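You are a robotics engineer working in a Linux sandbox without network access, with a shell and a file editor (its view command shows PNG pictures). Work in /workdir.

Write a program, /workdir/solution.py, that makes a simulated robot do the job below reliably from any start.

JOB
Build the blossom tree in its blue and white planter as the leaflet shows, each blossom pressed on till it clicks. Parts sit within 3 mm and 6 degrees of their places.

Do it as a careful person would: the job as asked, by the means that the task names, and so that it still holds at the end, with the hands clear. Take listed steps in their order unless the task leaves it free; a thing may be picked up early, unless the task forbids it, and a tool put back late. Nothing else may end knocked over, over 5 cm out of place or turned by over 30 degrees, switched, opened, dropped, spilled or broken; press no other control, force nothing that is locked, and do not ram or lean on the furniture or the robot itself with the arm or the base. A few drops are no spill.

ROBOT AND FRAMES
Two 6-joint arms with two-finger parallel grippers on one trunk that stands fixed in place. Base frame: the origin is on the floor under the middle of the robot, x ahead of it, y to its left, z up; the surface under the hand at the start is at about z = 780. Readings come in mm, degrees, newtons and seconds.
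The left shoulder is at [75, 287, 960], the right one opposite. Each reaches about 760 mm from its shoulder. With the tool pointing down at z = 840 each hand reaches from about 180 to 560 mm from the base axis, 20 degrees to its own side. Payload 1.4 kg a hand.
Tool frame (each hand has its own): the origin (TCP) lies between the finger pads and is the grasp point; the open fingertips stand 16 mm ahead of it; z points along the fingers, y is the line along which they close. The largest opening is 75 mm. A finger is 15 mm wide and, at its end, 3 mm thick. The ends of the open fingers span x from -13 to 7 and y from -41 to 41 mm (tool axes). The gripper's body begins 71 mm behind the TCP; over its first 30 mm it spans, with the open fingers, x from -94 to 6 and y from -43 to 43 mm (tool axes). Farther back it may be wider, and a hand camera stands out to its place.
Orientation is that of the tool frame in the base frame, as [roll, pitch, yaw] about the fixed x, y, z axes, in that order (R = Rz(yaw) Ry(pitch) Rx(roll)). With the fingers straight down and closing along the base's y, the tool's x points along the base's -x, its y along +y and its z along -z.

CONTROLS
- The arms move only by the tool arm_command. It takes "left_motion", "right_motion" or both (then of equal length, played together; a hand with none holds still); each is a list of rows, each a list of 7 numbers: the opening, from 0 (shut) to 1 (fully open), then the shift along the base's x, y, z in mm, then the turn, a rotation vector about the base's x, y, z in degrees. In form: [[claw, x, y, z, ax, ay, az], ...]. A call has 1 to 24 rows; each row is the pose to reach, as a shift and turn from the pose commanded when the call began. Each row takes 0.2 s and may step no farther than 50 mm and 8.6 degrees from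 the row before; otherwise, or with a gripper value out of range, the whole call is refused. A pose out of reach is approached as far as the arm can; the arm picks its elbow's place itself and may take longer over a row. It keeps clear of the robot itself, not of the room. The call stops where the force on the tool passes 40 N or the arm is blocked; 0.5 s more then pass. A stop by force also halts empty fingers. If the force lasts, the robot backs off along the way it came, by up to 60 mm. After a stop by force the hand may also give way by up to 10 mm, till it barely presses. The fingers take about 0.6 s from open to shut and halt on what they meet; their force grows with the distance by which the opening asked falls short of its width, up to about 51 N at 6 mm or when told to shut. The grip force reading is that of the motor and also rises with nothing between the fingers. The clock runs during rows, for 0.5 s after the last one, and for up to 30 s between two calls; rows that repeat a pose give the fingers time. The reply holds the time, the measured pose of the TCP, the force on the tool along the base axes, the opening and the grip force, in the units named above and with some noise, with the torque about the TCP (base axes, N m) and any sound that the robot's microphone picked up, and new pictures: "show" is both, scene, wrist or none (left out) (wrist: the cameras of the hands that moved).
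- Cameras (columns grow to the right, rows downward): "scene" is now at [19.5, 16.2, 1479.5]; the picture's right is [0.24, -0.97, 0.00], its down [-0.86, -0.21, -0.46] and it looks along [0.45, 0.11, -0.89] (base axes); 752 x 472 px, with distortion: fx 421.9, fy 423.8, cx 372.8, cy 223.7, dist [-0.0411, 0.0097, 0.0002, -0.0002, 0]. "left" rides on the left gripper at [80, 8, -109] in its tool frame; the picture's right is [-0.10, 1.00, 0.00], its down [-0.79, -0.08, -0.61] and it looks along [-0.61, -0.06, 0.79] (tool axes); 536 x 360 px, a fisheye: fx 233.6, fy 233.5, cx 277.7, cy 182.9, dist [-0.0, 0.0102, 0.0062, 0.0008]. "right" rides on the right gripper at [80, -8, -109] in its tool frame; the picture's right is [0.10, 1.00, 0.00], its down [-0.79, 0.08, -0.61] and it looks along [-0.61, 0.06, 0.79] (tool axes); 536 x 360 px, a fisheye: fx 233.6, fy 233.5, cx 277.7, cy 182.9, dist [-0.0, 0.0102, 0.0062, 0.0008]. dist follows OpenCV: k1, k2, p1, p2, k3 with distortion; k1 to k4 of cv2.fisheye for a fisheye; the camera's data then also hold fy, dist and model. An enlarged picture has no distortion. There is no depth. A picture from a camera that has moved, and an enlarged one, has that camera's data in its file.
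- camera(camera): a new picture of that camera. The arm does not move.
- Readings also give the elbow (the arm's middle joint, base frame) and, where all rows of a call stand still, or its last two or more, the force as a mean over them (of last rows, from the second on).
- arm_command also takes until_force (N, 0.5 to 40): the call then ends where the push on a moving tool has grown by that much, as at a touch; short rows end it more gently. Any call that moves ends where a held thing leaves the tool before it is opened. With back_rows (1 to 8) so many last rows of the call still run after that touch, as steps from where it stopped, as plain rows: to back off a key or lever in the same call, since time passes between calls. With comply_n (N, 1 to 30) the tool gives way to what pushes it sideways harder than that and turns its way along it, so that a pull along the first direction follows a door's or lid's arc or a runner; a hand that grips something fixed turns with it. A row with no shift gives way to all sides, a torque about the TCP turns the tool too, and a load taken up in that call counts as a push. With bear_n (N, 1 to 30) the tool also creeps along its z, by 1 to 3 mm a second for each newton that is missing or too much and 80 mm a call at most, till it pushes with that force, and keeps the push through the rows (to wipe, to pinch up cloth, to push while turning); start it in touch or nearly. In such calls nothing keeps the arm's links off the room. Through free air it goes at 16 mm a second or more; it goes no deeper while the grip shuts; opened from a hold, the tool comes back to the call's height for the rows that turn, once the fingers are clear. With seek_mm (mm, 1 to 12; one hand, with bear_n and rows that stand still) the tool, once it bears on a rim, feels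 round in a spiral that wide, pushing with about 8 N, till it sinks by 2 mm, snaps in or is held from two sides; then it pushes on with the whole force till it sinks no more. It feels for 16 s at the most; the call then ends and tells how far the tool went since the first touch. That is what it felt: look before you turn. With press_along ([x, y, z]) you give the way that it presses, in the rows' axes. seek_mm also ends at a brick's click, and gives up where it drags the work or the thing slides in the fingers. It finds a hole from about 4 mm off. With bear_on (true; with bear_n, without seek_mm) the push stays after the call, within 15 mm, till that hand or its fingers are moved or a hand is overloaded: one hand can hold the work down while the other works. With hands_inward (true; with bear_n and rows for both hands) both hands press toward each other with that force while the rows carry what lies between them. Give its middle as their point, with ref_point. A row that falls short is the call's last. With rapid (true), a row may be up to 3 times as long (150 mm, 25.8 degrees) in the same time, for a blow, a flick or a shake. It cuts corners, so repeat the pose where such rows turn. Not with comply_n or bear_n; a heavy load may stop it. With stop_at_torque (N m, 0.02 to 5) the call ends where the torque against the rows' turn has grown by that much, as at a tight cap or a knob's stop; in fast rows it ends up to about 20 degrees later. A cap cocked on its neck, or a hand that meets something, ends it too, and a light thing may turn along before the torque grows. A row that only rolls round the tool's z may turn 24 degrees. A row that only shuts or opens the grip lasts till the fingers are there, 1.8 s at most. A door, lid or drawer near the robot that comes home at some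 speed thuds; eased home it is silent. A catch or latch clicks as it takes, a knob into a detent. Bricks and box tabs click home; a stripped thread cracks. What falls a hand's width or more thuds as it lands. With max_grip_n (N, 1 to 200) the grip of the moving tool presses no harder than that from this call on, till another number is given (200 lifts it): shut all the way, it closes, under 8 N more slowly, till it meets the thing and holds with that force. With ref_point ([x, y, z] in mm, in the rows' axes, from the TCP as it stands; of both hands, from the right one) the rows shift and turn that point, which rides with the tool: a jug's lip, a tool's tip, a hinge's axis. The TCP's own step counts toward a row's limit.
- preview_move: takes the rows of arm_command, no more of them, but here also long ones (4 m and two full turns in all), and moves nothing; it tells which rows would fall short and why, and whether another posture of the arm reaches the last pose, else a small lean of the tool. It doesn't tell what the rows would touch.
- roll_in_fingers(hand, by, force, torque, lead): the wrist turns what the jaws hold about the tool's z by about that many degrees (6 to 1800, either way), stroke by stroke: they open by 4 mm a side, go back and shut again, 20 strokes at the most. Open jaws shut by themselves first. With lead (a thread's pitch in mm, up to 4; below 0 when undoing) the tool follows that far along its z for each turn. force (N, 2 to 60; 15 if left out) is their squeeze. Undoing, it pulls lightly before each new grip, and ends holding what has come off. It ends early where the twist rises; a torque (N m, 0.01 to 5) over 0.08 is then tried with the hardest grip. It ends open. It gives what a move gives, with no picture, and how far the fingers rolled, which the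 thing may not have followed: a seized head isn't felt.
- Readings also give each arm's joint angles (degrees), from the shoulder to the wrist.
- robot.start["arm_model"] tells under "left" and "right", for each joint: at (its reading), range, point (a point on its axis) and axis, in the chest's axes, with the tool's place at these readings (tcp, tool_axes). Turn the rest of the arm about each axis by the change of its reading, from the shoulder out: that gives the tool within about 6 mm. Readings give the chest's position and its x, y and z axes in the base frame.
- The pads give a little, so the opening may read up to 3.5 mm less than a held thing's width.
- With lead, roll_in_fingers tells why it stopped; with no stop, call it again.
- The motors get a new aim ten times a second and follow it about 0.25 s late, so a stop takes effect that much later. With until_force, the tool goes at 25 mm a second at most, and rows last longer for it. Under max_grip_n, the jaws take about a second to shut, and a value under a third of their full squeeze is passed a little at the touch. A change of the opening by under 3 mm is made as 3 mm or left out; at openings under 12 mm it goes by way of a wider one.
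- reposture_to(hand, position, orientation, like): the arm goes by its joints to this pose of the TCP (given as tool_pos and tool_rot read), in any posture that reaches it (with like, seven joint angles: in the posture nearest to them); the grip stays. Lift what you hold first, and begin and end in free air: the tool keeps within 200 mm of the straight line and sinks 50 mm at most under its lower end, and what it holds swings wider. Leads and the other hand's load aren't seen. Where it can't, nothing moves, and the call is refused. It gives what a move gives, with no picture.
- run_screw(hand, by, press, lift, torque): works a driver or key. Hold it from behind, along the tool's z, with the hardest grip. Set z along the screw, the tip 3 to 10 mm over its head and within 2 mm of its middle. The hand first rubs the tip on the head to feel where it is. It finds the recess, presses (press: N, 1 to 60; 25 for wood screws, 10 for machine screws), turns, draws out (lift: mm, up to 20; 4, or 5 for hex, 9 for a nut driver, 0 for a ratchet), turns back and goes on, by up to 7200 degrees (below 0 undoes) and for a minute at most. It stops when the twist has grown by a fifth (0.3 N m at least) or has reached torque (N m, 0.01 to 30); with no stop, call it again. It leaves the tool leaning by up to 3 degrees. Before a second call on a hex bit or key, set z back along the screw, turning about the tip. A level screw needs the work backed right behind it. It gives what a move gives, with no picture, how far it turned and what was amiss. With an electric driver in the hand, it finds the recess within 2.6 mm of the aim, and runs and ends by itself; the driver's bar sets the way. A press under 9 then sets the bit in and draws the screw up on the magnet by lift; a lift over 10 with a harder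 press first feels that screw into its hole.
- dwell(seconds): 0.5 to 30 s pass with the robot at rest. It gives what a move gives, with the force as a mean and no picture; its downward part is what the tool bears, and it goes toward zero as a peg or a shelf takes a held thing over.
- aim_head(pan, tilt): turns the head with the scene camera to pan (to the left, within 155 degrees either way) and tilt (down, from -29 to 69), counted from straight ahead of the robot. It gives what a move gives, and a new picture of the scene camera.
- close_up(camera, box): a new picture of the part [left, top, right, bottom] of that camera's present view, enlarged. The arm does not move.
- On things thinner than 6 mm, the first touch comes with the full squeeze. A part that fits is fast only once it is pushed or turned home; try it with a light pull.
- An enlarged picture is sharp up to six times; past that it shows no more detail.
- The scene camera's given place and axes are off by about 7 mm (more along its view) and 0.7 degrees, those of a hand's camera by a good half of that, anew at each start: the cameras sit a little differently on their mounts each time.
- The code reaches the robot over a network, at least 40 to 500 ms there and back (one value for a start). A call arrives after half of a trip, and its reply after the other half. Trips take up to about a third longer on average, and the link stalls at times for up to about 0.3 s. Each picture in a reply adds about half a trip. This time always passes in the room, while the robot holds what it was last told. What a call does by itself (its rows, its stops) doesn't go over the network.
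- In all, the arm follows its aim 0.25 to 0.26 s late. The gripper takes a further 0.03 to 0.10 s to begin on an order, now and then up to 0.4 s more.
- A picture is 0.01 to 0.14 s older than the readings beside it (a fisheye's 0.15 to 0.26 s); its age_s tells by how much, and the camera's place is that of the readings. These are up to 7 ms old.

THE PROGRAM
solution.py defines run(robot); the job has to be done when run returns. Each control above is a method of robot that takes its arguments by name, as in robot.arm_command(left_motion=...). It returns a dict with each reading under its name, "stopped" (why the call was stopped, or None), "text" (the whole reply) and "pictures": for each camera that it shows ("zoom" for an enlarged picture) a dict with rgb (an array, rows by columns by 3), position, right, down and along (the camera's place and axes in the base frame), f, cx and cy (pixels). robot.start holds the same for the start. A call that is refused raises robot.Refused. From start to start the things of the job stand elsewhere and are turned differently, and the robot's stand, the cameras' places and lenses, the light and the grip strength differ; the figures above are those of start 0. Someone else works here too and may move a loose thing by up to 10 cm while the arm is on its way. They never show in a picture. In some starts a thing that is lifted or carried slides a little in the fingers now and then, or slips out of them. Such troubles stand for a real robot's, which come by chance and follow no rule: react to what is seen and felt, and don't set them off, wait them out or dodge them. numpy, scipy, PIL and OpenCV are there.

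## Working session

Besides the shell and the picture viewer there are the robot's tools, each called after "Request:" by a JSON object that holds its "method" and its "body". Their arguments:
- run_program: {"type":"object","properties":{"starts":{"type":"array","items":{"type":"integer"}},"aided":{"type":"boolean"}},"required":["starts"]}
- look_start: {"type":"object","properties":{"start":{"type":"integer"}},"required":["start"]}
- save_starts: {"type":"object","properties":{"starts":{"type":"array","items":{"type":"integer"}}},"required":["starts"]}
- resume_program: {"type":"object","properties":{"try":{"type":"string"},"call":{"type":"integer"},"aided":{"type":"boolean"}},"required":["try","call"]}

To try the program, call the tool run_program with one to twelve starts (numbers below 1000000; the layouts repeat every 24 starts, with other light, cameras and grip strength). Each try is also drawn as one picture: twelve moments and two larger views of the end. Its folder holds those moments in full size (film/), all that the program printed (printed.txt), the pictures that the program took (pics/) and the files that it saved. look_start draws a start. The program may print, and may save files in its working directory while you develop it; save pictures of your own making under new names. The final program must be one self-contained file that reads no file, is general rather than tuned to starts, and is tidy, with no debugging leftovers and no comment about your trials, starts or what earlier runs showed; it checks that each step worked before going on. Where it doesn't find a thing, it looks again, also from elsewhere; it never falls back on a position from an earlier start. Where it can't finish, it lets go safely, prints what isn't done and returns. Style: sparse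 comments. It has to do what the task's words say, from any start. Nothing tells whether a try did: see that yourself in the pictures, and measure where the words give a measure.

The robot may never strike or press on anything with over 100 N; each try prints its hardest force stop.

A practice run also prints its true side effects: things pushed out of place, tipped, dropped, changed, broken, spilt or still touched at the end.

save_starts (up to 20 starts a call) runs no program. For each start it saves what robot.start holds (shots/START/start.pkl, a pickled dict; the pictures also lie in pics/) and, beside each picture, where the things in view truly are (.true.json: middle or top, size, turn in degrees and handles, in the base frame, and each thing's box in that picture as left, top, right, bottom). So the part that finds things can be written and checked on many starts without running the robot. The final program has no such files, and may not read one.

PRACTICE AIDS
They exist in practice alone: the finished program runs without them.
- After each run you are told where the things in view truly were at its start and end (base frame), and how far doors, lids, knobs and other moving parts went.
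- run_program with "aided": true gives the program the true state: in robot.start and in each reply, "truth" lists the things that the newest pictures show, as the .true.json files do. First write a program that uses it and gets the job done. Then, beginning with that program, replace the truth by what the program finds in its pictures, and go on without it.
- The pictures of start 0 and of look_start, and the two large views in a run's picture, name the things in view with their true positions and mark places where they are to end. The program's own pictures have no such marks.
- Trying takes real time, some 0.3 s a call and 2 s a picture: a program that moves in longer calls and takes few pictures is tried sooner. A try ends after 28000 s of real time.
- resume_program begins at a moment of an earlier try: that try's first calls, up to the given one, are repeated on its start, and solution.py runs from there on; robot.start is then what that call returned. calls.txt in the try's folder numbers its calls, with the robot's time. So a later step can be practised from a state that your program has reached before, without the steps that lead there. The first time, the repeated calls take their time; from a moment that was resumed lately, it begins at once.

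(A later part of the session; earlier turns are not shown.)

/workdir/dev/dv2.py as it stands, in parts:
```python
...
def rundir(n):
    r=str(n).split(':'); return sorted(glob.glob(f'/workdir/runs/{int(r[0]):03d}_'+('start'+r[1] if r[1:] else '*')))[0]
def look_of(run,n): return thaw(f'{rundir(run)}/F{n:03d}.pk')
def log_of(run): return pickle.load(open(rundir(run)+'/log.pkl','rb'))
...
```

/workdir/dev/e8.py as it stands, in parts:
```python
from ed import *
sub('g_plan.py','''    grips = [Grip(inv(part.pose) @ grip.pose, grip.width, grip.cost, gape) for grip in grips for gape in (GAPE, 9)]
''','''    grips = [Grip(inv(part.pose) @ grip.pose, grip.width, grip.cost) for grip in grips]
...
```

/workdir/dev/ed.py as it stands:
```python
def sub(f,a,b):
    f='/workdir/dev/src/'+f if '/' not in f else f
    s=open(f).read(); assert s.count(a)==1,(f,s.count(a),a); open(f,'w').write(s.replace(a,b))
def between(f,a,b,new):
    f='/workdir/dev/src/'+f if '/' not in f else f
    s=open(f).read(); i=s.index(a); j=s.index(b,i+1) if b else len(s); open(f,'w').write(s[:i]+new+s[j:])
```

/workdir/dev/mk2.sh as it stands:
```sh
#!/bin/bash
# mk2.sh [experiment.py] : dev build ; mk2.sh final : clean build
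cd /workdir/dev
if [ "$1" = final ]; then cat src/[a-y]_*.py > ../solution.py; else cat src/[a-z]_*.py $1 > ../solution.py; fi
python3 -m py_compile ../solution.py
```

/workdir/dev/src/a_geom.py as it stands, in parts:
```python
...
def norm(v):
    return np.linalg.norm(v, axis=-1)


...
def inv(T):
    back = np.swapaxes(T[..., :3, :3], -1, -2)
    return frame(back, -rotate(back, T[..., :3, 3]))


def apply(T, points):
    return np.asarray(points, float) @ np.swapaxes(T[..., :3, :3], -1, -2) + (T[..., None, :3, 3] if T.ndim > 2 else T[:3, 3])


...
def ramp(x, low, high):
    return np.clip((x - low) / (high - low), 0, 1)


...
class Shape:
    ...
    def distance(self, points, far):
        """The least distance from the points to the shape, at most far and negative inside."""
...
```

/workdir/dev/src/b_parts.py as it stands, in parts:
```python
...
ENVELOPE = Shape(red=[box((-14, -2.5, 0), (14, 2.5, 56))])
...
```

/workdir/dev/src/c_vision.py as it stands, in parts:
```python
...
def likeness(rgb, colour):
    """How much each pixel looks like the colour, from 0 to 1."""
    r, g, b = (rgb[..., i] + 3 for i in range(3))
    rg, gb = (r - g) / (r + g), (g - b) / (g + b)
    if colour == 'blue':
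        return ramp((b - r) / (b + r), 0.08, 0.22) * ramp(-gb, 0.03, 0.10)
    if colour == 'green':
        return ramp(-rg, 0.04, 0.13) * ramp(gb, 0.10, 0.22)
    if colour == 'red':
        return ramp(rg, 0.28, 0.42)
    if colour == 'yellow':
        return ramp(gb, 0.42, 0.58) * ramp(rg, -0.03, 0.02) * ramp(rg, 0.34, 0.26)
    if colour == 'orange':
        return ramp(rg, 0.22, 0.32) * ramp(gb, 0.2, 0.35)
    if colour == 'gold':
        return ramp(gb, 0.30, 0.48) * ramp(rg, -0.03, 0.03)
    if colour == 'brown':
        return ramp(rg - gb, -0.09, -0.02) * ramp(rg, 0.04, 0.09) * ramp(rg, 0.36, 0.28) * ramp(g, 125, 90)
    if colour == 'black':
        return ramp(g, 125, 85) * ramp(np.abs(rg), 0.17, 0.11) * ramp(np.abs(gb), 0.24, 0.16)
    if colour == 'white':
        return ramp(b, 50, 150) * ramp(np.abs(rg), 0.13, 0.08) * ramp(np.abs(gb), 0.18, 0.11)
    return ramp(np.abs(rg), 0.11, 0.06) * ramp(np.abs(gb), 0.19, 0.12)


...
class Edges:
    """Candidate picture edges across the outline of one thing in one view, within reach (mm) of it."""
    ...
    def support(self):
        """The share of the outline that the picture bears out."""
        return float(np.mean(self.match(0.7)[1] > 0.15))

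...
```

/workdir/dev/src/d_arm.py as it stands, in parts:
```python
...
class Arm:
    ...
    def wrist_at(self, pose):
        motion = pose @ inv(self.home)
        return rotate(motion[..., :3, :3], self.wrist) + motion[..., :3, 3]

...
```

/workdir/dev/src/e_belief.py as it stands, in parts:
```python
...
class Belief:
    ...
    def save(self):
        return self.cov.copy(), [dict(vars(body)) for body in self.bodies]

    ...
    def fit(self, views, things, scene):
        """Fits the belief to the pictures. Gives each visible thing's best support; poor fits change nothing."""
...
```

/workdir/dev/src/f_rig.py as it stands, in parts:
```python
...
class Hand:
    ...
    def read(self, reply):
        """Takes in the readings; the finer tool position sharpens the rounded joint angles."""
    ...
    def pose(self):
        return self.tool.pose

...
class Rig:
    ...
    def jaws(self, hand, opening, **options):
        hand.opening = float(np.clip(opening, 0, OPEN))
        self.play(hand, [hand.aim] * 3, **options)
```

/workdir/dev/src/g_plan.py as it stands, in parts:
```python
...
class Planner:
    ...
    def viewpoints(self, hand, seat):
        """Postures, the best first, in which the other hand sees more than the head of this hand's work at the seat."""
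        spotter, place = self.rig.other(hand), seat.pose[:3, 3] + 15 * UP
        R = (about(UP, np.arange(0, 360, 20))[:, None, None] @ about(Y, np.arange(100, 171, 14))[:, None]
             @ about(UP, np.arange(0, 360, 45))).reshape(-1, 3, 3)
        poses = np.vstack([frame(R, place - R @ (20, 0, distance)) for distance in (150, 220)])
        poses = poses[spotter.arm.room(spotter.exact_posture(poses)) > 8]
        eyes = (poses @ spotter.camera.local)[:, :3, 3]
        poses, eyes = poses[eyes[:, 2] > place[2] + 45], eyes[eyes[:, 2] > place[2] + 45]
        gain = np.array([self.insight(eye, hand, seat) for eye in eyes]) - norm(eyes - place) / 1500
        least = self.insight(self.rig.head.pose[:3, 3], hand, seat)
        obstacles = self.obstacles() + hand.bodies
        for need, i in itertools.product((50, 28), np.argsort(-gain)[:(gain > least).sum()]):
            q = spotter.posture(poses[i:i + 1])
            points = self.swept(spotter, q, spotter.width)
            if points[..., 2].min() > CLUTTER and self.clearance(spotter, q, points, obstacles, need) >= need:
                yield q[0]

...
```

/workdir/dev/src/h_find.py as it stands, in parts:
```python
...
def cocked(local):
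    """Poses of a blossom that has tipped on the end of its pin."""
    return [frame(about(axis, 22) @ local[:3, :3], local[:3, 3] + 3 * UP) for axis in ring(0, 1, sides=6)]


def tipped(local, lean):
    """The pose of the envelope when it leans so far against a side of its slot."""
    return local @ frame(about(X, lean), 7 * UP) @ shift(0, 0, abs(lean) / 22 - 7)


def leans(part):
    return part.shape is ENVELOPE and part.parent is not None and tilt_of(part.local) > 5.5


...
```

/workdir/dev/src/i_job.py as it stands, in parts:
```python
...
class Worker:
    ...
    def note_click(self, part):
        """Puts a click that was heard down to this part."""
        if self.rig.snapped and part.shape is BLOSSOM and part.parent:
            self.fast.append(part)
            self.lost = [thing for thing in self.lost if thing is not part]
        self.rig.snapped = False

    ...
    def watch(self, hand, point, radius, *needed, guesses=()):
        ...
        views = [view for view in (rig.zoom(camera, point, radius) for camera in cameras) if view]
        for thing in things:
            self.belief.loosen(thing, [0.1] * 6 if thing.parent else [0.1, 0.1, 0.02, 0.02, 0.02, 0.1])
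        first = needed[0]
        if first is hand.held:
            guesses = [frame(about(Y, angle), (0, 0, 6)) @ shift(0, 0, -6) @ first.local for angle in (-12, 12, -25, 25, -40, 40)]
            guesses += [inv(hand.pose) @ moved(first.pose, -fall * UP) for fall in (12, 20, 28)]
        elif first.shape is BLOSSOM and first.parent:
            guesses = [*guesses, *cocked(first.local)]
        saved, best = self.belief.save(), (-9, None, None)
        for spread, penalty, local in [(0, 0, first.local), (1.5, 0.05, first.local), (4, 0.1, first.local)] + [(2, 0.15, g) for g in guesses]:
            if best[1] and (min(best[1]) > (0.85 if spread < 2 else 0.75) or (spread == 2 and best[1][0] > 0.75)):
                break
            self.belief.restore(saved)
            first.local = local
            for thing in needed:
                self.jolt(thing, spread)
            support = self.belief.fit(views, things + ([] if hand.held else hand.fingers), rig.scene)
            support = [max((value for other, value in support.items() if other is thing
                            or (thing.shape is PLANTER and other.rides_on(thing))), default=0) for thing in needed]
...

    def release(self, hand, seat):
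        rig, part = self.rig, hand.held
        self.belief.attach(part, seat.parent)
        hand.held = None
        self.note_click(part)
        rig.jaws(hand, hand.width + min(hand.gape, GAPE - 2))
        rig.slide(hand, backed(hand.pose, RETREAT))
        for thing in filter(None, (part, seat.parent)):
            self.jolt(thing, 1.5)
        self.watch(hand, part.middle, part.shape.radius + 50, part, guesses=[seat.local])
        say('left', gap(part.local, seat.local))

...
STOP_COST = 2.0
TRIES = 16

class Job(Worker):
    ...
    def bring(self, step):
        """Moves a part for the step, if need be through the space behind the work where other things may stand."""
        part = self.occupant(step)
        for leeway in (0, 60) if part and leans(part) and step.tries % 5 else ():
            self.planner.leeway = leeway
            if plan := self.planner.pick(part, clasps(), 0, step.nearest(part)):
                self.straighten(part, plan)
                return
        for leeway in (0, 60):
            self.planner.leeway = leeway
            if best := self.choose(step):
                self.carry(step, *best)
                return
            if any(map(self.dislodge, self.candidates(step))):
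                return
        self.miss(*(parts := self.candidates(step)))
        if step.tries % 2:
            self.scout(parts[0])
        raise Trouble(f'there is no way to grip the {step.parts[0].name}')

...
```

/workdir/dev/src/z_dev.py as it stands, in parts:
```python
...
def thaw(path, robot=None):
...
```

```bash
cd /workdir/dev; cat > q27.py <<'EOF'
from dv2 import *
for run,a,b,side in (('41:66',152,158,'right'),('41:66',192,199,'right'),('41:66',212,219,'right'),('41:71',197,203,'left'),('41:71',219,226,'right'),('41:71',239,246,'right'),('39:58',222,229,'left'),('40:48',567,575,'right')):
    print(run)
    for e in log_of(run):
        if a<=e['n']<=b and e['call']=='arm_command':
            T=e['truth']; T=T['things'] if isinstance(T,dict) else T; d={t['name']:t for t in T}; t=d.get('lucky envelope')
            print(' ',e['n'],'%.1f'%(e['kw'][side+'_motion'][-1][0]*75),e[side+'_gripper_width'],e[side+'_grasp_force'],e[side+'_tool_pos'],t and (t['centre'],t['tilt']))
EOF
python3 q27.py
```

```text
41:66
  152 0.0 27.3 26.1 [435.7, -167.1, 881.6] ([451.0, -168.0, 846.0], 0)
  153 0.0 27.3 26.3 [435.9, -167.5, 881.8] ([451.0, -168.0, 846.0], 0)
  156 41.3 41.1 0.0 [435.8, -167.5, 881.8] ([447.0, -169.0, 846.0], 9)
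  157 41.3 41.1 0.1 [405.6, -173.8, 899.6] ([447.0, -169.0, 846.0], 9)
41:66
  192 29.5 29.3 0.0 [454.2, -187.9, 882.1] ([447.0, -169.0, 846.0], 9)
  193 29.5 29.3 0.0 [454.2, -188.0, 882.1] ([447.0, -169.0, 846.0], 9)
  194 25.5 25.3 0.1 [454.1, -188.2, 882.0] ([447.0, -169.0, 846.0], 9)
  195 21.5 21.3 0.0 [454.0, -187.8, 882.0] ([447.0, -169.0, 846.0], 9)
  196 17.5 17.4 0.1 [454.0, -188.0, 882.0] ([452.0, -168.0, 846.0], 2)
  197 7.5 6.8 0.0 [454.1, -188.2, 882.0] ([450.0, -168.0, 846.0], 1)
  198 29.5 29.9 0.1 [454.0, -187.8, 882.1] ([447.0, -169.0, 846.0], 9)
  199 29.5 29.9 0.1 [459.8, -212.9, 908.3] ([447.0, -169.0, 846.0], 9)
41:66
  212 29.5 29.9 0.2 [453.4, -187.8, 882.4] ([447.0, -169.0, 846.0], 9)
  213 29.5 29.9 0.1 [453.5, -188.0, 882.5] ([447.0, -169.0, 846.0], 9)
  214 25.5 26.0 0.1 [453.5, -188.1, 882.4] ([447.0, -169.0, 846.0], 9)
  215 21.5 22.0 0.1 [453.5, -187.9, 882.5] ([447.0, -169.0, 846.0], 9)
  216 17.5 17.8 0.0 [453.6, -188.0, 882.5] ([451.0, -168.0, 846.0], 0)
  217 7.5 7.9 0.0 [453.7, -187.9, 882.6] ([451.0, -168.0, 846.0], 0)
  218 29.5 29.9 0.1 [453.8, -188.1, 882.6] ([451.0, -168.0, 846.0], 0)
  219 29.5 29.9 0.0 [459.3, -212.9, 909.0] ([451.0, -168.0, 846.0], 1)
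41:71
  197 0.0 27.4 26.6 [462.2, -26.9, 885.2] ([475.0, -20.0, 846.0], 1)
  198 0.0 27.4 26.5 [462.5, -26.6, 885.4] ([475.0, -20.0, 846.0], 1)
  201 41.4 41.1 0.1 [462.1, -27.1, 885.4] ([471.0, -19.0, 846.0], 8)
  202 41.4 41.1 0.1 [432.0, -22.7, 903.7] ([471.0, -19.0, 846.0], 8)
41:71
  219 29.5 28.1 0.1 [466.3, -36.5, 883.5] ([471.0, -19.0, 846.0], 8)
  220 29.5 28.1 0.1 [466.5, -36.6, 883.6] ([471.0, -19.0, 846.0], 8)
  221 25.5 25.2 0.1 [466.8, -36.3, 883.9] ([471.0, -19.0, 846.0], 8)
  222 21.5 21.5 0.0 [466.6, -36.1, 884.0] ([471.0, -19.0, 846.0], 7)
  223 17.5 17.4 0.0 [466.9, -36.5, 884.0] ([477.0, -20.0, 846.0], 6)
  224 7.5 6.7 0.0 [466.6, -35.9, 884.1] ([475.0, -20.0, 846.0], 2)
  225 29.5 30.0 0.1 [466.9, -36.3, 884.1] ([477.0, -20.0, 846.0], 7)
  226 29.5 30.0 0.1 [463.0, -67.2, 901.5] ([477.0, -20.0, 846.0], 7)
41:71
  239 29.5 30.0 0.1 [466.8, -37.8, 884.2] ([477.0, -20.0, 846.0], 7)
  240 29.5 30.0 0.1 [466.8, -37.7, 884.4] ([477.0, -20.0, 846.0], 7)
  241 25.5 25.9 0.1 [466.7, -37.5, 884.4] ([477.0, -20.0, 846.0], 7)
  242 21.5 21.8 0.0 [466.7, -37.4, 884.4] ([477.0, -20.0, 846.0], 7)
  243 17.5 17.8 0.0 [467.0, -37.9, 884.4] ([477.0, -20.0, 846.0], 7)
  244 7.5 7.8 0.1 [466.9, -37.6, 884.4] ([474.0, -20.0, 846.0], 1)
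  245 29.5 29.6 0.1 [466.8, -37.4, 884.5] ([474.0, -20.0, 846.0], 0)
  246 29.5 29.6 0.0 [462.4, -68.5, 901.5] ([474.0, -20.0, 846.0], 0)
39:58
  222 29.5 31.1 0.0 [469.4, 124.7, 886.5] ([465.0, 107.0, 846.0], 9)
  223 29.5 31.1 0.1 [469.5, 124.9, 886.6] ([465.0, 107.0, 846.0], 9)
  224 25.5 26.2 0.0 [469.5, 124.8, 886.6] ([465.0, 107.0, 846.0], 9)
  225 21.5 21.3 0.1 [469.5, 124.8, 886.6] ([466.0, 107.0, 846.0], 8)
  226 17.5 17.1 0.0 [469.5, 124.7, 886.6] ([466.0, 107.0, 846.0], 5)
  227 7.5 8.4 0.1 [469.5, 124.7, 886.6] ([468.0, 107.0, 846.0], 0)
  228 29.5 29.4 0.0 [469.5, 124.7, 886.6] ([468.0, 107.0, 846.0], 0)
  229 29.5 29.4 0.1 [467.9, 147.7, 912.4] ([468.0, 107.0, 846.0], 0)
40:48
  567 33.1 33.7 0.0 [379.4, -17.0, 872.5] ([373.0, -2.0, 846.0], 9)
  568 33.1 33.7 0.1 [379.6, -17.0, 872.5] ([373.0, -2.0, 846.0], 9)
  569 29.1 29.6 0.0 [379.6, -16.9, 872.6] ([373.0, -2.0, 846.0], 9)
  570 25.1 24.5 0.0 [379.6, -16.8, 872.7] ([373.0, -2.0, 846.0], 9)
  571 21.1 21.8 0.1 [379.6, -16.7, 872.7] ([374.0, -2.0, 846.0], 7)
  572 17.1 17.7 0.1 [379.9, -17.1, 872.7] ([377.0, -2.0, 846.0], 0)
  573 11.1 11.6 0.0 [379.8, -16.9, 872.8] ([377.0, -2.0, 846.0], 0)
  574 33.1 33.7 0.1 [379.7, -16.7, 872.8] ([377.0, -2.0, 846.0], 0)
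  575 33.1 33.7 0.0 [389.6, -47.5, 888.8] ([377.0, -2.0, 846.0], 0)
```

```bash
cd /workdir/dev; cat > x10.py <<'EOF'
def main(robot):
    side = 'right' if robot.start['right_grasp_force'] > 10 else 'left'
    def go(opening, rows=3, **kw):
        r = robot.arm_command(**{side + '_motion': [[opening / 75, 0, 0, 0, 0, 0, 0]] * rows}, **kw)
        T = r['truth']; T = T['things'] if isinstance(T, dict) else T
        print(opening, kw, r[side + '_gripper_width'], r[side + '_grasp_force'], r[side + '_tool_pos'], [(t['centre'], t['tilt']) for t in T if t['name'] == 'lucky envelope'])
    go(0, max_grip_n=8); go(0, max_grip_n=2); go(41); go(41)
EOF
./mk2.sh x10.py
```

```text
(no output)
```

Request:
{"method": "resume_program", "body": {"try": "041_start66", "call": 155, "aided": true}}

```text
start 66: the program ran to its end; ended at 358 s after 4 calls; force stops 0; side effects: none; picture: runs/042_start66/film.png
truly, at the start (base frame, mm): planter middle [468.0, -121.0, 806.0], turned -78.0 degrees; moss plate middle [330.0, -73.0, 801.0], turned -86.0 degrees; tree trunk middle [473.0, 295.0, 878.0], turned -82.0 degrees; lucky envelope middle [488.0, 185.0, 846.0], turned -82.0 degrees; long branch middle [358.0, 335.0, 837.0], turned -82.0 degrees; short branch middle [369.0, 210.0, 831.0], turned -82.0 degrees; blossom middle [365.0, 46.0, 790.0], turned -108.0 degrees; blossom middle [329.0, -351.0, 798.0], turned -169.0 degrees; blossom middle [459.0, 95.0, 790.0], turned -31.0 degrees; blossom middle [269.0, -326.0, 790.0], turned -22.0 degrees; blossom middle [422.0, -259.0, 798.0], turned 32.0 degrees; blossom middle [337.0, -183.0, 790.0], turned 147.0 degrees; thank-you card middle [310.0, 550.0, 780.0], turned -90.0 degrees; ink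 pad middle [430.0, 510.0, 788.0], turned -90.0 degrees; blossom board middle [401.0, -298.0, 786.0], turned -91.0 degrees; branch rack middle [420.0, 277.0, 804.0], turned -82.0 degrees
truly, at the end (base frame, mm): planter middle [468.0, -121.0, 806.0], turned -78.0 degrees; moss plate middle [467.0, -120.0, 847.0], turned -78.0 degrees; tree trunk middle [464.0, -105.0, 894.0], turned -78.0 degrees; lucky envelope middle [451.0, -168.0, 846.0], turned -78.0 degrees; long branch middle [358.0, 335.0, 837.0], turned -82.0 degrees; short branch middle [369.0, 210.0, 831.0], turned -82.0 degrees; blossom middle [365.0, 46.0, 790.0], turned -108.0 degrees; blossom middle [329.0, -351.0, 798.0], turned -169.0 degrees; blossom middle [459.0, 95.0, 790.0], turned -31.0 degrees; blossom middle [269.0, -326.0, 790.0], turned -22.0 degrees; blossom middle [422.0, -259.0, 798.0], turned 32.0 degrees; blossom middle [337.0, -183.0, 790.0], turned 147.0 degrees; blossom board middle [401.0, -298.0, 786.0], turned -91.0 degrees; parcel middle [595.0, -130.0, 810.0], turned -90.0 degrees; parcel middle [595.0, -260.0, 815.0], turned -90.0 degrees; parcel middle [595.0, 10.0, 805.0], turned -90.0 degrees
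0 {'max_grip_n': 8} 27.7 7.9 [435.8, -167.1, 881.8] [([451.0, -168.0, 846.0], 0)]
0 {'max_grip_n': 2} 27.7 6.5 [435.8, -167.0, 881.8] [([451.0, -168.0, 846.0], 0)]
41 {} 40.7 0.0 [435.8, -167.0, 881.8] [([451.0, -168.0, 846.0], 0)]
41 {} 40.7 0.0 [435.8, -167.0, 881.8] [([451.0, -168.0, 846.0], 0)]
```

Request:
{"method": "resume_program", "body": {"try": "041_start71", "call": 200, "aided": true}}

```text
start 71: the program ran to its end; ended at 391 s after 4 calls; force stops 0; side effects: none; picture: runs/043_start71/film.png
truly, at the start (base frame, mm): planter middle [507.0, 18.0, 806.0], turned -98.0 degrees; moss plate middle [377.0, 13.0, 801.0], turned -91.0 degrees; tree trunk middle [500.0, 374.0, 878.0], turned -96.0 degrees; lucky envelope middle [489.0, 264.0, 846.0], turned -96.0 degrees; long branch middle [398.0, 440.0, 837.0], turned -96.0 degrees; short branch middle [380.0, 316.0, 831.0], turned -96.0 degrees; blossom middle [365.0, 159.0, 790.0], turned 143.0 degrees; blossom middle [472.0, -116.0, 790.0], turned 120.0 degrees; blossom middle [454.0, 194.0, 790.0], turned 157.0 degrees; blossom middle [474.0, -266.0, 798.0], turned -179.0 degrees; blossom middle [392.0, -108.0, 790.0], turned -52.0 degrees; blossom middle [548.0, -156.0, 790.0], turned 127.0 degrees; blossom board middle [416.0, -222.0, 786.0], turned -91.0 degrees; branch rack middle [444.0, 369.0, 804.0], turned -96.0 degrees; parcel middle [645.0, -160.0, 815.0], turned -90.0 degrees; parcel middle [645.0, -30.0, 810.0], turned -90.0 degrees
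truly, at the end (base frame, mm): planter middle [507.0, 18.0, 806.0], turned -98.0 degrees; moss plate middle [506.0, 18.0, 847.0], turned -98.0 degrees; tree trunk middle [509.0, 33.0, 894.0], turned -98.0 degrees; lucky envelope middle [471.0, -19.0, 846.0], turned -98.0 degrees; long branch middle [398.0, 440.0, 837.0], turned -96.0 degrees; short branch middle [380.0, 316.0, 831.0], turned -96.0 degrees; blossom middle [365.0, 159.0, 790.0], turned 143.0 degrees; blossom middle [472.0, -116.0, 790.0], turned 120.0 degrees; blossom middle [454.0, 194.0, 790.0], turned 157.0 degrees; blossom middle [474.0, -266.0, 798.0], turned -179.0 degrees; blossom middle [392.0, -108.0, 790.0], turned -52.0 degrees; blossom middle [548.0, -156.0, 790.0], turned 127.0 degrees; blossom board middle [416.0, -222.0, 786.0], turned -91.0 degrees; parcel middle [645.0, -30.0, 810.0], turned -90.0 degrees; parcel middle [645.0, 110.0, 805.0], turned -90.0 degrees; parcel middle [645.0, -160.0, 815.0], turned -90.0 degrees
0 {'max_grip_n': 8} 27.8 8.0 [462.1, -27.1, 885.4] [([475.0, -20.0, 846.0], 1)]
0 {'max_grip_n': 2} 27.8 6.2 [462.1, -27.1, 885.6] [([475.0, -20.0, 846.0], 1)]
41 {} 40.7 0.1 [462.1, -27.1, 885.5] [([471.0, -19.0, 846.0], 8)]
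41 {} 40.7 0.1 [462.1, -27.1, 885.5] [([471.0, -19.0, 846.0], 8)]
```

Request:
{"method": "resume_program", "body": {"try": "038_start58", "call": 203, "aided": true}}

```text
start 58: the program ran to its end; ended at 453 s after 4 calls; force stops 0; side effects: none; picture: runs/044_start58/film.png
truly, at the start (base frame, mm): planter middle [445.0, 62.0, 806.0], turned 94.0 degrees; moss plate middle [325.0, 113.0, 801.0], turned 88.0 degrees; tree trunk middle [477.0, 347.0, 878.0], turned -91.0 degrees; lucky envelope middle [475.0, 236.0, 846.0], turned -91.0 degrees; long branch middle [369.0, 404.0, 837.0], turned -91.0 degrees; short branch middle [362.0, 279.0, 831.0], turned -91.0 degrees; blossom middle [465.0, -59.0, 790.0], turned -164.0 degrees; blossom middle [385.0, -243.0, 798.0], turned 65.0 degrees; blossom middle [403.0, -98.0, 790.0], turned 101.0 degrees; blossom middle [258.0, -181.0, 790.0], turned -40.0 degrees; blossom middle [469.0, -117.0, 790.0], turned -178.0 degrees; blossom middle [473.0, -256.0, 798.0], turned 138.0 degrees; blossom board middle [395.0, -205.0, 786.0], turned -90.0 degrees; branch rack middle [422.0, 337.0, 804.0], turned -91.0 degrees; parcel middle [595.0, -160.0, 815.0], turned -90.0 degrees; parcel middle [595.0, -30.0, 810.0], turned -90.0 degrees
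truly, at the end (base frame, mm): planter middle [445.0, 62.0, 806.0], turned 94.0 degrees; moss plate middle [444.0, 62.0, 847.0], turned 94.0 degrees; tree trunk middle [447.0, 47.0, 894.0], turned 94.0 degrees; lucky envelope middle [469.0, 107.0, 846.0], turned -86.0 degrees; long branch middle [369.0, 404.0, 837.0], turned -91.0 degrees; short branch middle [362.0, 279.0, 831.0], turned -91.0 degrees; blossom middle [403.0, -98.0, 790.0], turned 143.0 degrees; blossom middle [385.0, -243.0, 798.0], turned 65.0 degrees; blossom middle [326.0, 156.0, 790.0], turned 130.0 degrees; blossom middle [258.0, -181.0, 790.0], turned -40.0 degrees; blossom middle [324.0, 58.0, 790.0], turned -156.0 degrees; blossom middle [473.0, -256.0, 798.0], turned 138.0 degrees; parcel middle [595.0, 110.0, 805.0], turned -90.0 degrees; blossom board middle [395.0, -205.0, 786.0], turned -90.0 degrees; parcel middle [595.0, -30.0, 810.0], turned -90.0 degrees; parcel middle [595.0, -160.0, 815.0], turned -90.0 degrees
0 {'max_grip_n': 8} 27.6 8.8 [465.6, 103.9, 879.2] [([469.0, 107.0, 846.0], 0)]
0 {'max_grip_n': 2} 27.6 6.0 [465.4, 103.7, 879.1] [([469.0, 107.0, 846.0], 0)]
41 {} 40.6 0.2 [465.5, 103.9, 879.2] [([468.0, 107.0, 846.0], 1)]
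41 {} 40.6 0.0 [465.5, 103.9, 879.2] [([469.0, 107.0, 846.0], 0)]
```

```bash
cd /workdir/dev; awk -F'[][]' '$2>=166 && $2<=174' /workdir/runs/041_start66/dev.txt | grep look | cut -c1-170 | tail -9; echo; grep -v "look[0-9]\|^   \|CHECK" /workdir/runs/041_start68/dev.txt | awk -F'[][]' '$2>=120 && $2<=230' | cut -c1-260 | head -50
```

```text
[166] look75 0.2s planter:0.99(0.2,0.1) moss plate:0.89(0.0,0.0) trunk:1.00(0.1,0.0) envelope:0.50(0.4,5.4)
[166] look76 0.4s planter:0.99(0.2,0.1) moss plate:0.78(0.0,0.0) trunk:1.00(0.1,0.0) envelope:0.00(0.0,0.0)
[166] look77 0.2s planter:0.99(0.2,0.1) moss plate:0.88(0.0,0.0) trunk:1.00(0.1,0.0) envelope:0.95(0.7,0.5)
[170] look78 1.2s planter:0.99(0.4,0.2) moss plate:0.90(0.1,0.1) trunk:1.00(0.1,0.1) envelope:0.95(0.2,0.3) blossom:0.97(0.6,0.1) blossom:0.84(0.4,0.1) finger:0.95 finger
[173] look79 1.1s planter:0.98(0.2,0.1) moss plate:0.92(0.1,0.1) trunk:0.99(0.1,0.1) envelope:0.95(0.1,0.2) finger:0.94 finger:0.67 blossom:0.96(0.1,0.0)
[173] look80 1.3s planter:0.99(0.7,0.2) moss plate:0.90(0.2,0.2) trunk:0.99(0.2,0.1) envelope:0.95(0.4,0.4) finger:0.94 finger:0.67 blossom:0.96(0.1,0.0)
[173] look81 1.2s planter:0.97(2.1,0.3) moss plate:0.90(0.1,0.2) trunk:0.99(0.1,0.2) envelope:0.95(0.4,0.4) finger:0.94 finger:0.67 blossom:0.96(0.2,0.0)

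[122] left [-0.25 -0.21 -0.06  0.03  0.13 -0.11]
[122] PLAN envelope left 2.9 28 [ 0.   -8.52 52.52] [ 0.    0.82 -0.57] goal
[131] grasp err [-0.64  0.46 -0.38]
[132] width 27.6 28
[134] lifted 11 0.9 27.6 burden 0.2
[135] lifted 34.0 0.9 27.6 burden 0.2
[137] risen 33.2 34.0
[140] head insight 0.0
[142] spotter [ 19.61 -19.33 160.31 -21.33  54.72 -16.5 ] 0.73
[148] hover [-0.4 -0.6] [-0.47  0.39] 4.8
[149] PECK [-2.22 -0.38 -5.25] [-1.2  0.4 -0.8]
[151] seen [-1.7  -0.52 -5.87] [1.25 1.29 0.25]
[152] HEARD left hand out of reach, approached as far as the arm can: row 9 (row 9: the arm would meet the other arm; short by 3.0 mm and 0.0 degrees)
[152] TROUBLE the left arm stopped: out of reach 
[158] PLAN envelope left 3.1 27.2 [-0.03 -7.97 53.93] [ 0.    0.82 -0.57] goal
[161] head insight 0.0
[162] spotter [ 20.29 -19.9  160.89 -21.68  55.97 -16.08] 0.73
[168] hover [-0.02 -0.25] [-0.22  0.51] 4.5
[169] PECK [-2.05 -0.2  -5.97] [0.5 1.2 0. ]
[171] seen [-1.74  0.13 -6.66] [1.13 1.16 0.19]
[172] HEARD left hand out of reach, approached as far as the arm can: row 7 (row 7: the arm would meet the other arm; short by 3.0 mm and 0.0 degrees)
[172] TROUBLE the left arm stopped: out of reach 
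[178] PLAN envelope left 4.4 27.2 [-0.09 -8.14 53.88] [ 0.    0.82 -0.57] goal
[181] head insight 0.0
[182] spotter [ 20.31 -20.33 161.15 -21.6   56.07 -16.12] 0.73
[188] hover [-0.87  0.62] [-0.6   1.25] 5.4
[191] hover [-0.39  0.13] [-0.26  0.26] 4.1
[192] PECK [-1.59 -0.61 -6.06] [-0.4  1.6 -0.4]
[194] seen [-1.37 -0.27 -6.17] [1.03 1.14 0.24]
[195] HEARD left hand out of reach, approached as far as the arm can: row 6 (row 6: the arm would meet the other arm; short by 4.0 mm and 1.0 degrees)
[195] TROUBLE the left arm stopped: out of reach 
[201] PLAN envelope left 5.8 27.2 [ 0.12 -8.13 54.06] [ 0.    0.82 -0.57] goal
[204] head insight 0.0
[205] spotter [ 20.55 -20.84 161.44 -21.56  56.26 -16.07] 0.73
[211] hover [0.11 0.55] [0.35 0.78] 4.4
[214] hover [ 0.04 -0.5 ] [-0.05 -0.05] 3.1
[215] PECK [-1.56 -0.66 -4.74] [-0.6  0.6 -1.1]
[217] seen [-1.19 -0.65 -5.28] [1.14 0.74 0.14]
[221] sunk [ 1.64 -1.28  2.07  0.22  0.04  0.26] [-0.6  0.7 -0.5]
[225] left [ 1.48  1.23 -0.24 -0.84  0.03  0.77]
```

```bash
cd /workdir/dev; grep -l "meet the other arm" /workdir/runs/*/dev.txt; grep -h "out of reach" /workdir/runs/0[34]*/dev.txt | sed 's/.*(row [0-9]*: //; s/;.*//' | sort | uniq -c; cat > q28.py <<'EOF'
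from dv2 import *
from feas import pose_hand
job,_=thaw(rundir('41:68')+'/C158.pk',robot=object()); L=log_of('41:68'); rig=job.rig
for n in (142,151,152,172,195,218,219):
    e=L[n-1]
    if 'left_tool_pos' not in e: e=[x for x in L[:n] if 'left_tool_pos' in x][-1]
    for h in rig.hands: h.read(e)
    a,b=rig.hands; o=[]
    for i,x in enumerate(a.bodies):
        for j,y in enumerate(b.bodies):
            d=y.shape.distance(apply(inv(y.pose)@x.pose,x.shape.skin),90)
            if d<90: o.append((round(d),i,j))
    print(n,sorted(o)[:5],a.pose[:3,3],b.pose[:3,3], 'wrists',norm(a.arm.wrist_at(a.pose)-b.arm.wrist_at(b.pose)).round(), 'cams',norm(a.camera.pose[:3,3]-b.camera.pose[:3,3]).round())
EOF
python3 q28.py; python3 -c "
from PIL import Image
ims=[Image.open('/workdir/runs/041_start66/L079_0.jpg'),Image.open('/workdir/runs/041_start68/'+sorted(f for f in __import__('os').listdir('/workdir/runs/041_start68') if f.endswith('_1.jpg') and f<'L075')[-1])]
W=Image.new('RGB',(sum(i.width for i in ims),max(i.height for i in ims))); x=0
for i in ims: W.paste(i,(x,0)); x+=i.width
W.save('m.png')"
```

```text
/workdir/runs/041_start68/dev.txt
      1 [152] TROUBLE the left arm stopped: out of reach 
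      1 [172] TROUBLE the left arm stopped: out of reach 
      1 [195] TROUBLE the left arm stopped: out of reach 
      1 [356] TROUBLE the left arm stopped: out of reach
      1 [471] TROUBLE the right arm stopped: out of reach
      1 [475] TROUBLE the right arm stopped: out of reach
      1 [478] TROUBLE the right arm stopped: out of reach
      1 [481] TROUBLE the right arm stopped: out of reach
      1 [485] TROUBLE the right arm stopped: out of reach
      1 [490] TROUBLE the right arm stopped: out of reach
      1 [493] TROUBLE the right arm stopped: out of reach
      1 [499] TROUBLE the right arm stopped: out of reach
      1 [502] TROUBLE the right arm stopped: out of reach
      1 [505] TROUBLE the right arm stopped: out of reach
      1 [508] TROUBLE the right arm stopped: out of reach
      1 [511] TROUBLE the right arm stopped: out of reach
      1 joint 1 at its end (1 is at the shoulder)
     11 joint 1, 6 at its end (1 is at the shoulder)
      7 joint 4 at its end (1 is at the shoulder)
      1 joint 4, 5 at its end (1 is at the shoulder)
      2 joint 6 at its end (1 is at the shoulder)
      2 the arm can't take that pose from this posture
      3 the arm would meet the other arm
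     99 the arm would meet the robot's body
142 [(33, 5, 0), (37, 2, 0), (37, 2, 2), (39, 5, 2), (46, 2, 1)] [374.07   3.2  907.38] [ 314.21 -109.51  912.19] wrists 214.0 cams 222.0
151 [(27, 5, 0), (29, 2, 0), (35, 2, 2), (35, 5, 2), (40, 1, 0)] [369.32   0.67 882.72] [ 314.23 -109.6   912.28] wrists 208.0 cams 218.0
152 [(28, 2, 0), (30, 5, 0), (39, 1, 0), (40, 2, 2), (41, 2, 1)] [367.54  -0.99 874.26] [ 314.25 -109.59  912.38] wrists 210.0 cams 219.0
172 [(27, 2, 0), (30, 5, 0), (38, 1, 0), (39, 2, 2), (41, 5, 2)] [367.47  -1.65 875.72] [ 314.87 -110.52  912.24] wrists 208.0 cams 218.0
195 [(27, 2, 0), (28, 5, 0), (38, 1, 0), (38, 2, 2), (40, 5, 2)] [366.85  -1.64 875.87] [ 313.22 -110.21  911.51] wrists 207.0 cams 217.0
218 [(28, 2, 0), (28, 5, 0), (39, 2, 2), (39, 5, 2), (40, 1, 0)] [367.46  -1.15 875.3 ] [ 311.77 -111.03  912.71] wrists 209.0 cams 217.0
219 [(27, 5, 0), (29, 2, 0), (38, 2, 2), (39, 5, 2), (41, 1, 0)] [367.9   -0.84 875.31] [ 311.77 -111.03  912.71] wrists 209.0 cams 218.0
```

View /workdir/dev/m.png

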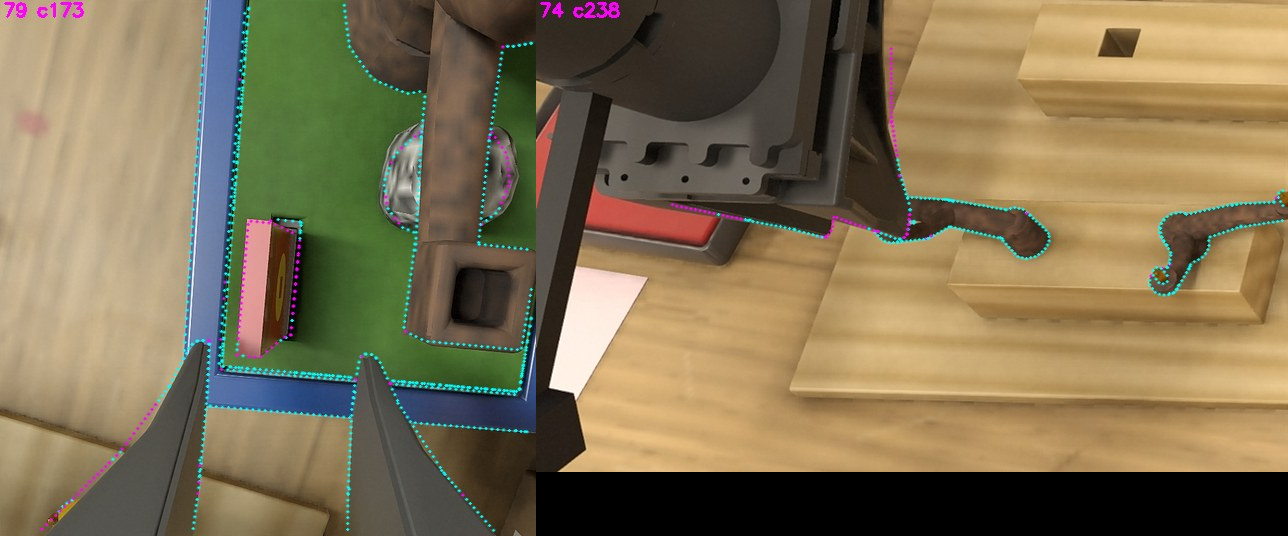

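```bash
cd /workdir/dev; python3 - <<'EOF'
from dv2 import *
bel,views,things,scene=look_of('41:66',79); print(views[0].rgb[250:330:20,250])
import sys
from ed import *
sub('c_vision.py','''        return ramp(rg, 0.28, 0.42)
''','''        glare = ramp(rg, 0.12, 0.18) * ramp(np.abs(gb), 0.09, 0.05) * ramp(r, 150, 185)
        return np.maximum(ramp(rg, 0.28, 0.42), glare)
''')
sub('g_plan.py','itertools.product((50, 28), np','itertools.product((50, 38, 30), np')
sub('i_job.py','''        self.note_click(part)
        rig.jaws(hand, hand.width + min''','''        self.note_click(part)
        if part.shape is ENVELOPE:
            rig.jaws(hand, 0, max_grip_n=2)
        rig.jaws(hand, hand.width + min''')
sub('i_job.py','''        """Lets''' if 0 else '''    def release(self, hand, seat):
''','''    def release(self, hand, seat):
        """Leaves the held part in the seat; the envelope, which tips easily, is let go of gently."""
''')
sub('i_job.py','''            guesses = [*guesses, *cocked(first.local)]
''','''            guesses = [*guesses, *cocked(first.local)]
        elif first.shape is ENVELOPE and first.parent:
            guesses = [tipped(guess, lean) for guess in guesses for lean in (0, -9, 9)]
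''')
sub('i_job.py','leans(part) and step.tries % 5 else','leans(part) and step.tries % 8 else')
sub('i_job.py','TRIES = 16','TRIES = 20')
EOF
python3 - <<'EOF'
from dv2 import *
bel,views,things,scene=look_of('41:66',79); env=[t for t in things if t.shape is ENVELOPE][0]; bel.fit(views,things,scene); print(Edges(views[0],env,scene,1.5).support())
EOF
grep "PLAN\|PECK\|PINCH\|ASIDE\|DISLO\|left \[\|snap" /workdir/runs/041_start69/dev.txt | cut -c1-120 | sed 's/HEARD.*/snap/' | awk '{printf "%s | ", $0} /left \[/{print ""}' | sed 's/\[[^]]* [^]]* [^]]*\] \[[^]]*\] *//g' | cut -c1-330
```

```text
[[222. 140. 137.]
 [221. 139. 136.]
 [222. 138. 135.]
 [220. 136. 133.]]
0.675
[17] PLAN moss plate right 0.1 28 goal | [70] PECK | [83] left [-1.03 -0.25 -0.49 -0.1  -0.17 -0.11] | 
[83] ASIDE [ 516.3  -115.18  790.45] ('right', np.float64(2.5)) | [103] left [-0.23 -0.36  0.61 -0.08  0.3   0.01] | 
[103] PLAN trunk left 1.3 10.0 goal | [140] PECK | [153] left [ 0.1  -0.48 -0.41  0.17 -0.15 -0.19] | 
[153] PLAN envelope left 2.8 28 goal | [177] PECK | [187] left [-0.52  0.27  0.84 -0.32 -0.05  0.8 ] | 
[193] PLAN long branch left 0.5 10.4 goal | [239] PECK | [252] left [-0.55  0.24  0.12 -0.16 -2.76 -0.07] | 
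[252] PLAN short branch right 1.4 10.4 goal | [305] PECK | [335] PECK | [365] PECK | [395] PECK | [425] PECK | [455] PECK | [485] PECK | [515] PECK | [526] left [ 0.29 -0.16 -0.24  1.05  2.58 -0.1 ] | 
[526] PLAN blossom left 0.0 31 goal | [557] PECK | [567] left [-0.57 -0.06  1.06 -0.27 -0.18 -1.96] | 
[567] PINCH left 2.5 36 | [580] snap | [584] left [-26.25 -20.1   48.41] 0.3820899422202054 | 
[584] PLAN blossom right 0.1 31 goal | [611] PECK | [619] left [ 0.2   0.04  1.07  0.68  0.1  -8.6 ] | 
[619] PINCH left 1.9 32 | [630] snap | [635] left [  8.05 -32.22  34.07] 0.6562257416956283 | 
[635] PLAN blossom left 0.9 31 goal | [663] PECK | [675] PECK | [684] left [-0.71 -0.6   1.46 -0.56  0.11 -0.92] | 
[684] PINCH left 2.1 32 | [696] snap | [700] left [-72.37  -0.52  36.7 ] 0.6167650886541367 | 
[700] PLAN blossom right 2.2 31 goal | [723] PECK | [733] left [ 0.02 -0.03  1.18  0.3   0.06  2.03] | 
[733] PINCH right 1.8 32 | [744] snap | [748] left [48.23  3.75 34.43] 0.57607311359525 | 
[748] PLAN blossom right 2.5 31 goal | [779] PECK | [788] PECK | [791] snap | [797] left [-0.04  0.04  0.05 -0.14 -0.21  1.21] | 
[797] DISLODGE blossom [ 548.52 -316.45  791.91] right 2.7 33 [ 0.62 -0.17 -0.77] | [814] PLAN blossom left 1.6 31 goal | [841] PECK | [850] PECK | [853] snap | [859] left [ 0.07 -0.17 -0.09 -0.43  0.08  0.11] | 
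```

```bash
cd /workdir/dev; grep -v "look[0-9]\|^   \|CHECK" /workdir/runs/041_start69/dev.txt | awk -F'[][]' '$2>=252 && $2<=340' | cut -c1-140 | head -50; grep -v "look[0-9]\|^   \|CHECK" /workdir/runs/041_start69/dev.txt | awk -F'[][]' '$2>=584 && $2<=620' | cut -c1-140;  grep "seen\|sunk" /workdir/runs/041_start69/dev.txt | awk -F'[][]' '$2>=300 && $2<=530'
```

```text
[252] left [-0.55  0.24  0.12 -0.16 -2.76 -0.07]
[252] PLAN short branch right 1.4 10.4 [ 12.61 -36.61  39.09] [-0.35  0.35 -0.87] goal
[261] grasp err [-3.38  1.15 -2.66]
[262] grasp err [-2.2   1.35 -0.67]
[263] grasp err [-0.3   1.09 -0.91]
[264] width 9.6 10.4
[267] lifted 11 -6.1 9.6 burden -0.5
[268] lifted 33.5 -10.2 9.6 burden 0.0
[271] risen 43.8 33.5
[275] head insight 0.15
[277] spotter [ 24.33  -2.82 125.7   -3.2   56.4  -62.42] 0.92
[283] hover [-0.72  1.62] [-1.1   1.34] 6.6
[284] hover [-2.23  2.  ] [-2.23  2.  ] 6.2
[285] hover [-0.97  1.99] [-0.97  1.99] 6.3
[286] hover [-1.12  2.5 ] [-1.12  2.5 ] 8.2
[287] hover [-1.67  4.04] [-1.67  4.04] 9.9
[290] hover [-1.86  0.95] [-1.56  1.18] 4.3
[291] hover [-1.17  2.57] [-1.17  2.57] 6.9
[292] hover [-2.49  3.08] [-2.49  3.08] 6.7
[293] hover [-1.87  3.62] [-1.87  3.62] 7.8
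[294] hover [-1.52  2.83] [-1.52  2.83] 9.0
[297] hover [-0.77  1.48] [-1.21  1.57] 4.6
[298] hover [-0.47  2.99] [-0.47  2.99] 5.6
[299] hover [-4.12  4.47] [-4.12  4.47] 10.8
[300] hover [-1.74  4.21] [-1.74  4.21] 8.8
[301] hover [-2.78  4.69] [-2.78  4.69] 11.7
[304] hover [-3.51  5.85] [-3.98  6.1 ] 8.4
[305] PECK [-4.27  5.31 -1.97] [-1.9  0.5 -0.4]
[307] seen [-4.09  5.55 -1.93] [ 2.99 -5.02  0.15]
[313] hover [-3.32  4.  ] [-3.31  4.05] 10.4
[314] hover [-3.01  3.83] [-3.01  3.83] 7.7
[315] hover [-2.7   4.21] [-2.7   4.21] 7.2
[316] hover [-2.77  4.86] [-2.77  4.86] 8.0
[317] hover [-2.85  4.64] [-2.85  4.64] 8.3
[320] hover [-2.15  4.8 ] [-1.04  5.39] 9.8
[321] hover [-1.97  4.63] [-1.97  4.63] 6.6
[322] hover [-1.24  4.05] [-1.24  4.05] 7.2
[323] hover [-1.21  4.75] [-1.21  4.75] 8.7
[324] hover [-2.58  4.49] [-2.58  4.49] 8.7
[327] hover [-3.8   4.33] [-4.27  4.28] 7.0
[328] hover [-2.31  3.53] [-2.31  3.53] 6.4
[329] hover [-1.84  3.03] [-1.84  3.03] 7.6
[330] hover [-2.39  4.3 ] [-2.39  4.3 ] 9.8
[331] hover [-3.08  5.24] [-3.08  5.24] 7.9
[334] hover [-2.08  4.45] [-2.53  4.17] 10.5
[335] PECK [-1.64  4.2  -2.26] [-4.  -1.5 -1.9]
[337] seen [-2.31  3.69 -2.1 ] [ 2.34 -4.11 -0.76]
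[584] left [-26.25 -20.1   48.41] 0.3820899422202054
[584] PLAN blossom right 0.1 31 [-5.03  1.64 23.05] [ 0.36 -0.12 -0.92] goal
[593] grasp err [ 1.4  -0.52  0.21]
[594] grasp err [0.55 0.78 0.18]
[595] width 31.0 31
[597] lifted 25.7 0.7 31.0 burden 0.4
[598] risen 23.0 25.7
[602] head insight 0.23
[604] spotter [   4.67    2.33   99.92   48.97   26.3  -103.01] 0.7
[610] hover [-0.04 -0.2 ] [ 0.17 -0.  ] 3.1
[611] PECK [-0.01 -0.56 -7.32] [-2.9 -1.5 -0.4]
[613] seen [ 0.31  0.11 -6.52] [ 0.18  1.85 -0.14]
[614] press 2.5 [1.1 1.2 4.4] [-1.59 -1.62 -2.17] [0. 0. 0.]
[619] left [ 0.2   0.04  1.07  0.68  0.1  -8.6 ]
[619] PINCH left 1.9 32 [ 0.49  0.85 -0.21] [-0.87  0.5   0.  ]
[307] seen [-4.09  5.55 -1.93] [ 2.99 -5.02  0.15]
[337] seen [-2.31  3.69 -2.1 ] [ 2.34 -4.11 -0.76]
[367] seen [-0.01  0.59 -2.43] [ 0.96 -2.05 -0.07]
[397] seen [-2.55  3.83 -2.08] [ 2.47 -4.05  0.2 ]
[427] seen [-1.34  0.62 -2.27] [ 0.94 -2.31 -0.35]
[457] seen [-1.78  3.98 -1.72] [ 1.78 -3.41 -0.68]
[487] seen [-1.58  4.44 -1.13] [ 2.61 -3.97 -0.28]
[517] seen [-1.56  3.14 -3.26] [ 1.55 -3.57  0.35]
[521] sunk [ 0.44  0.22  1.52 -2.42  2.73  0.99] [-1.  -1.4 -1.1]
```

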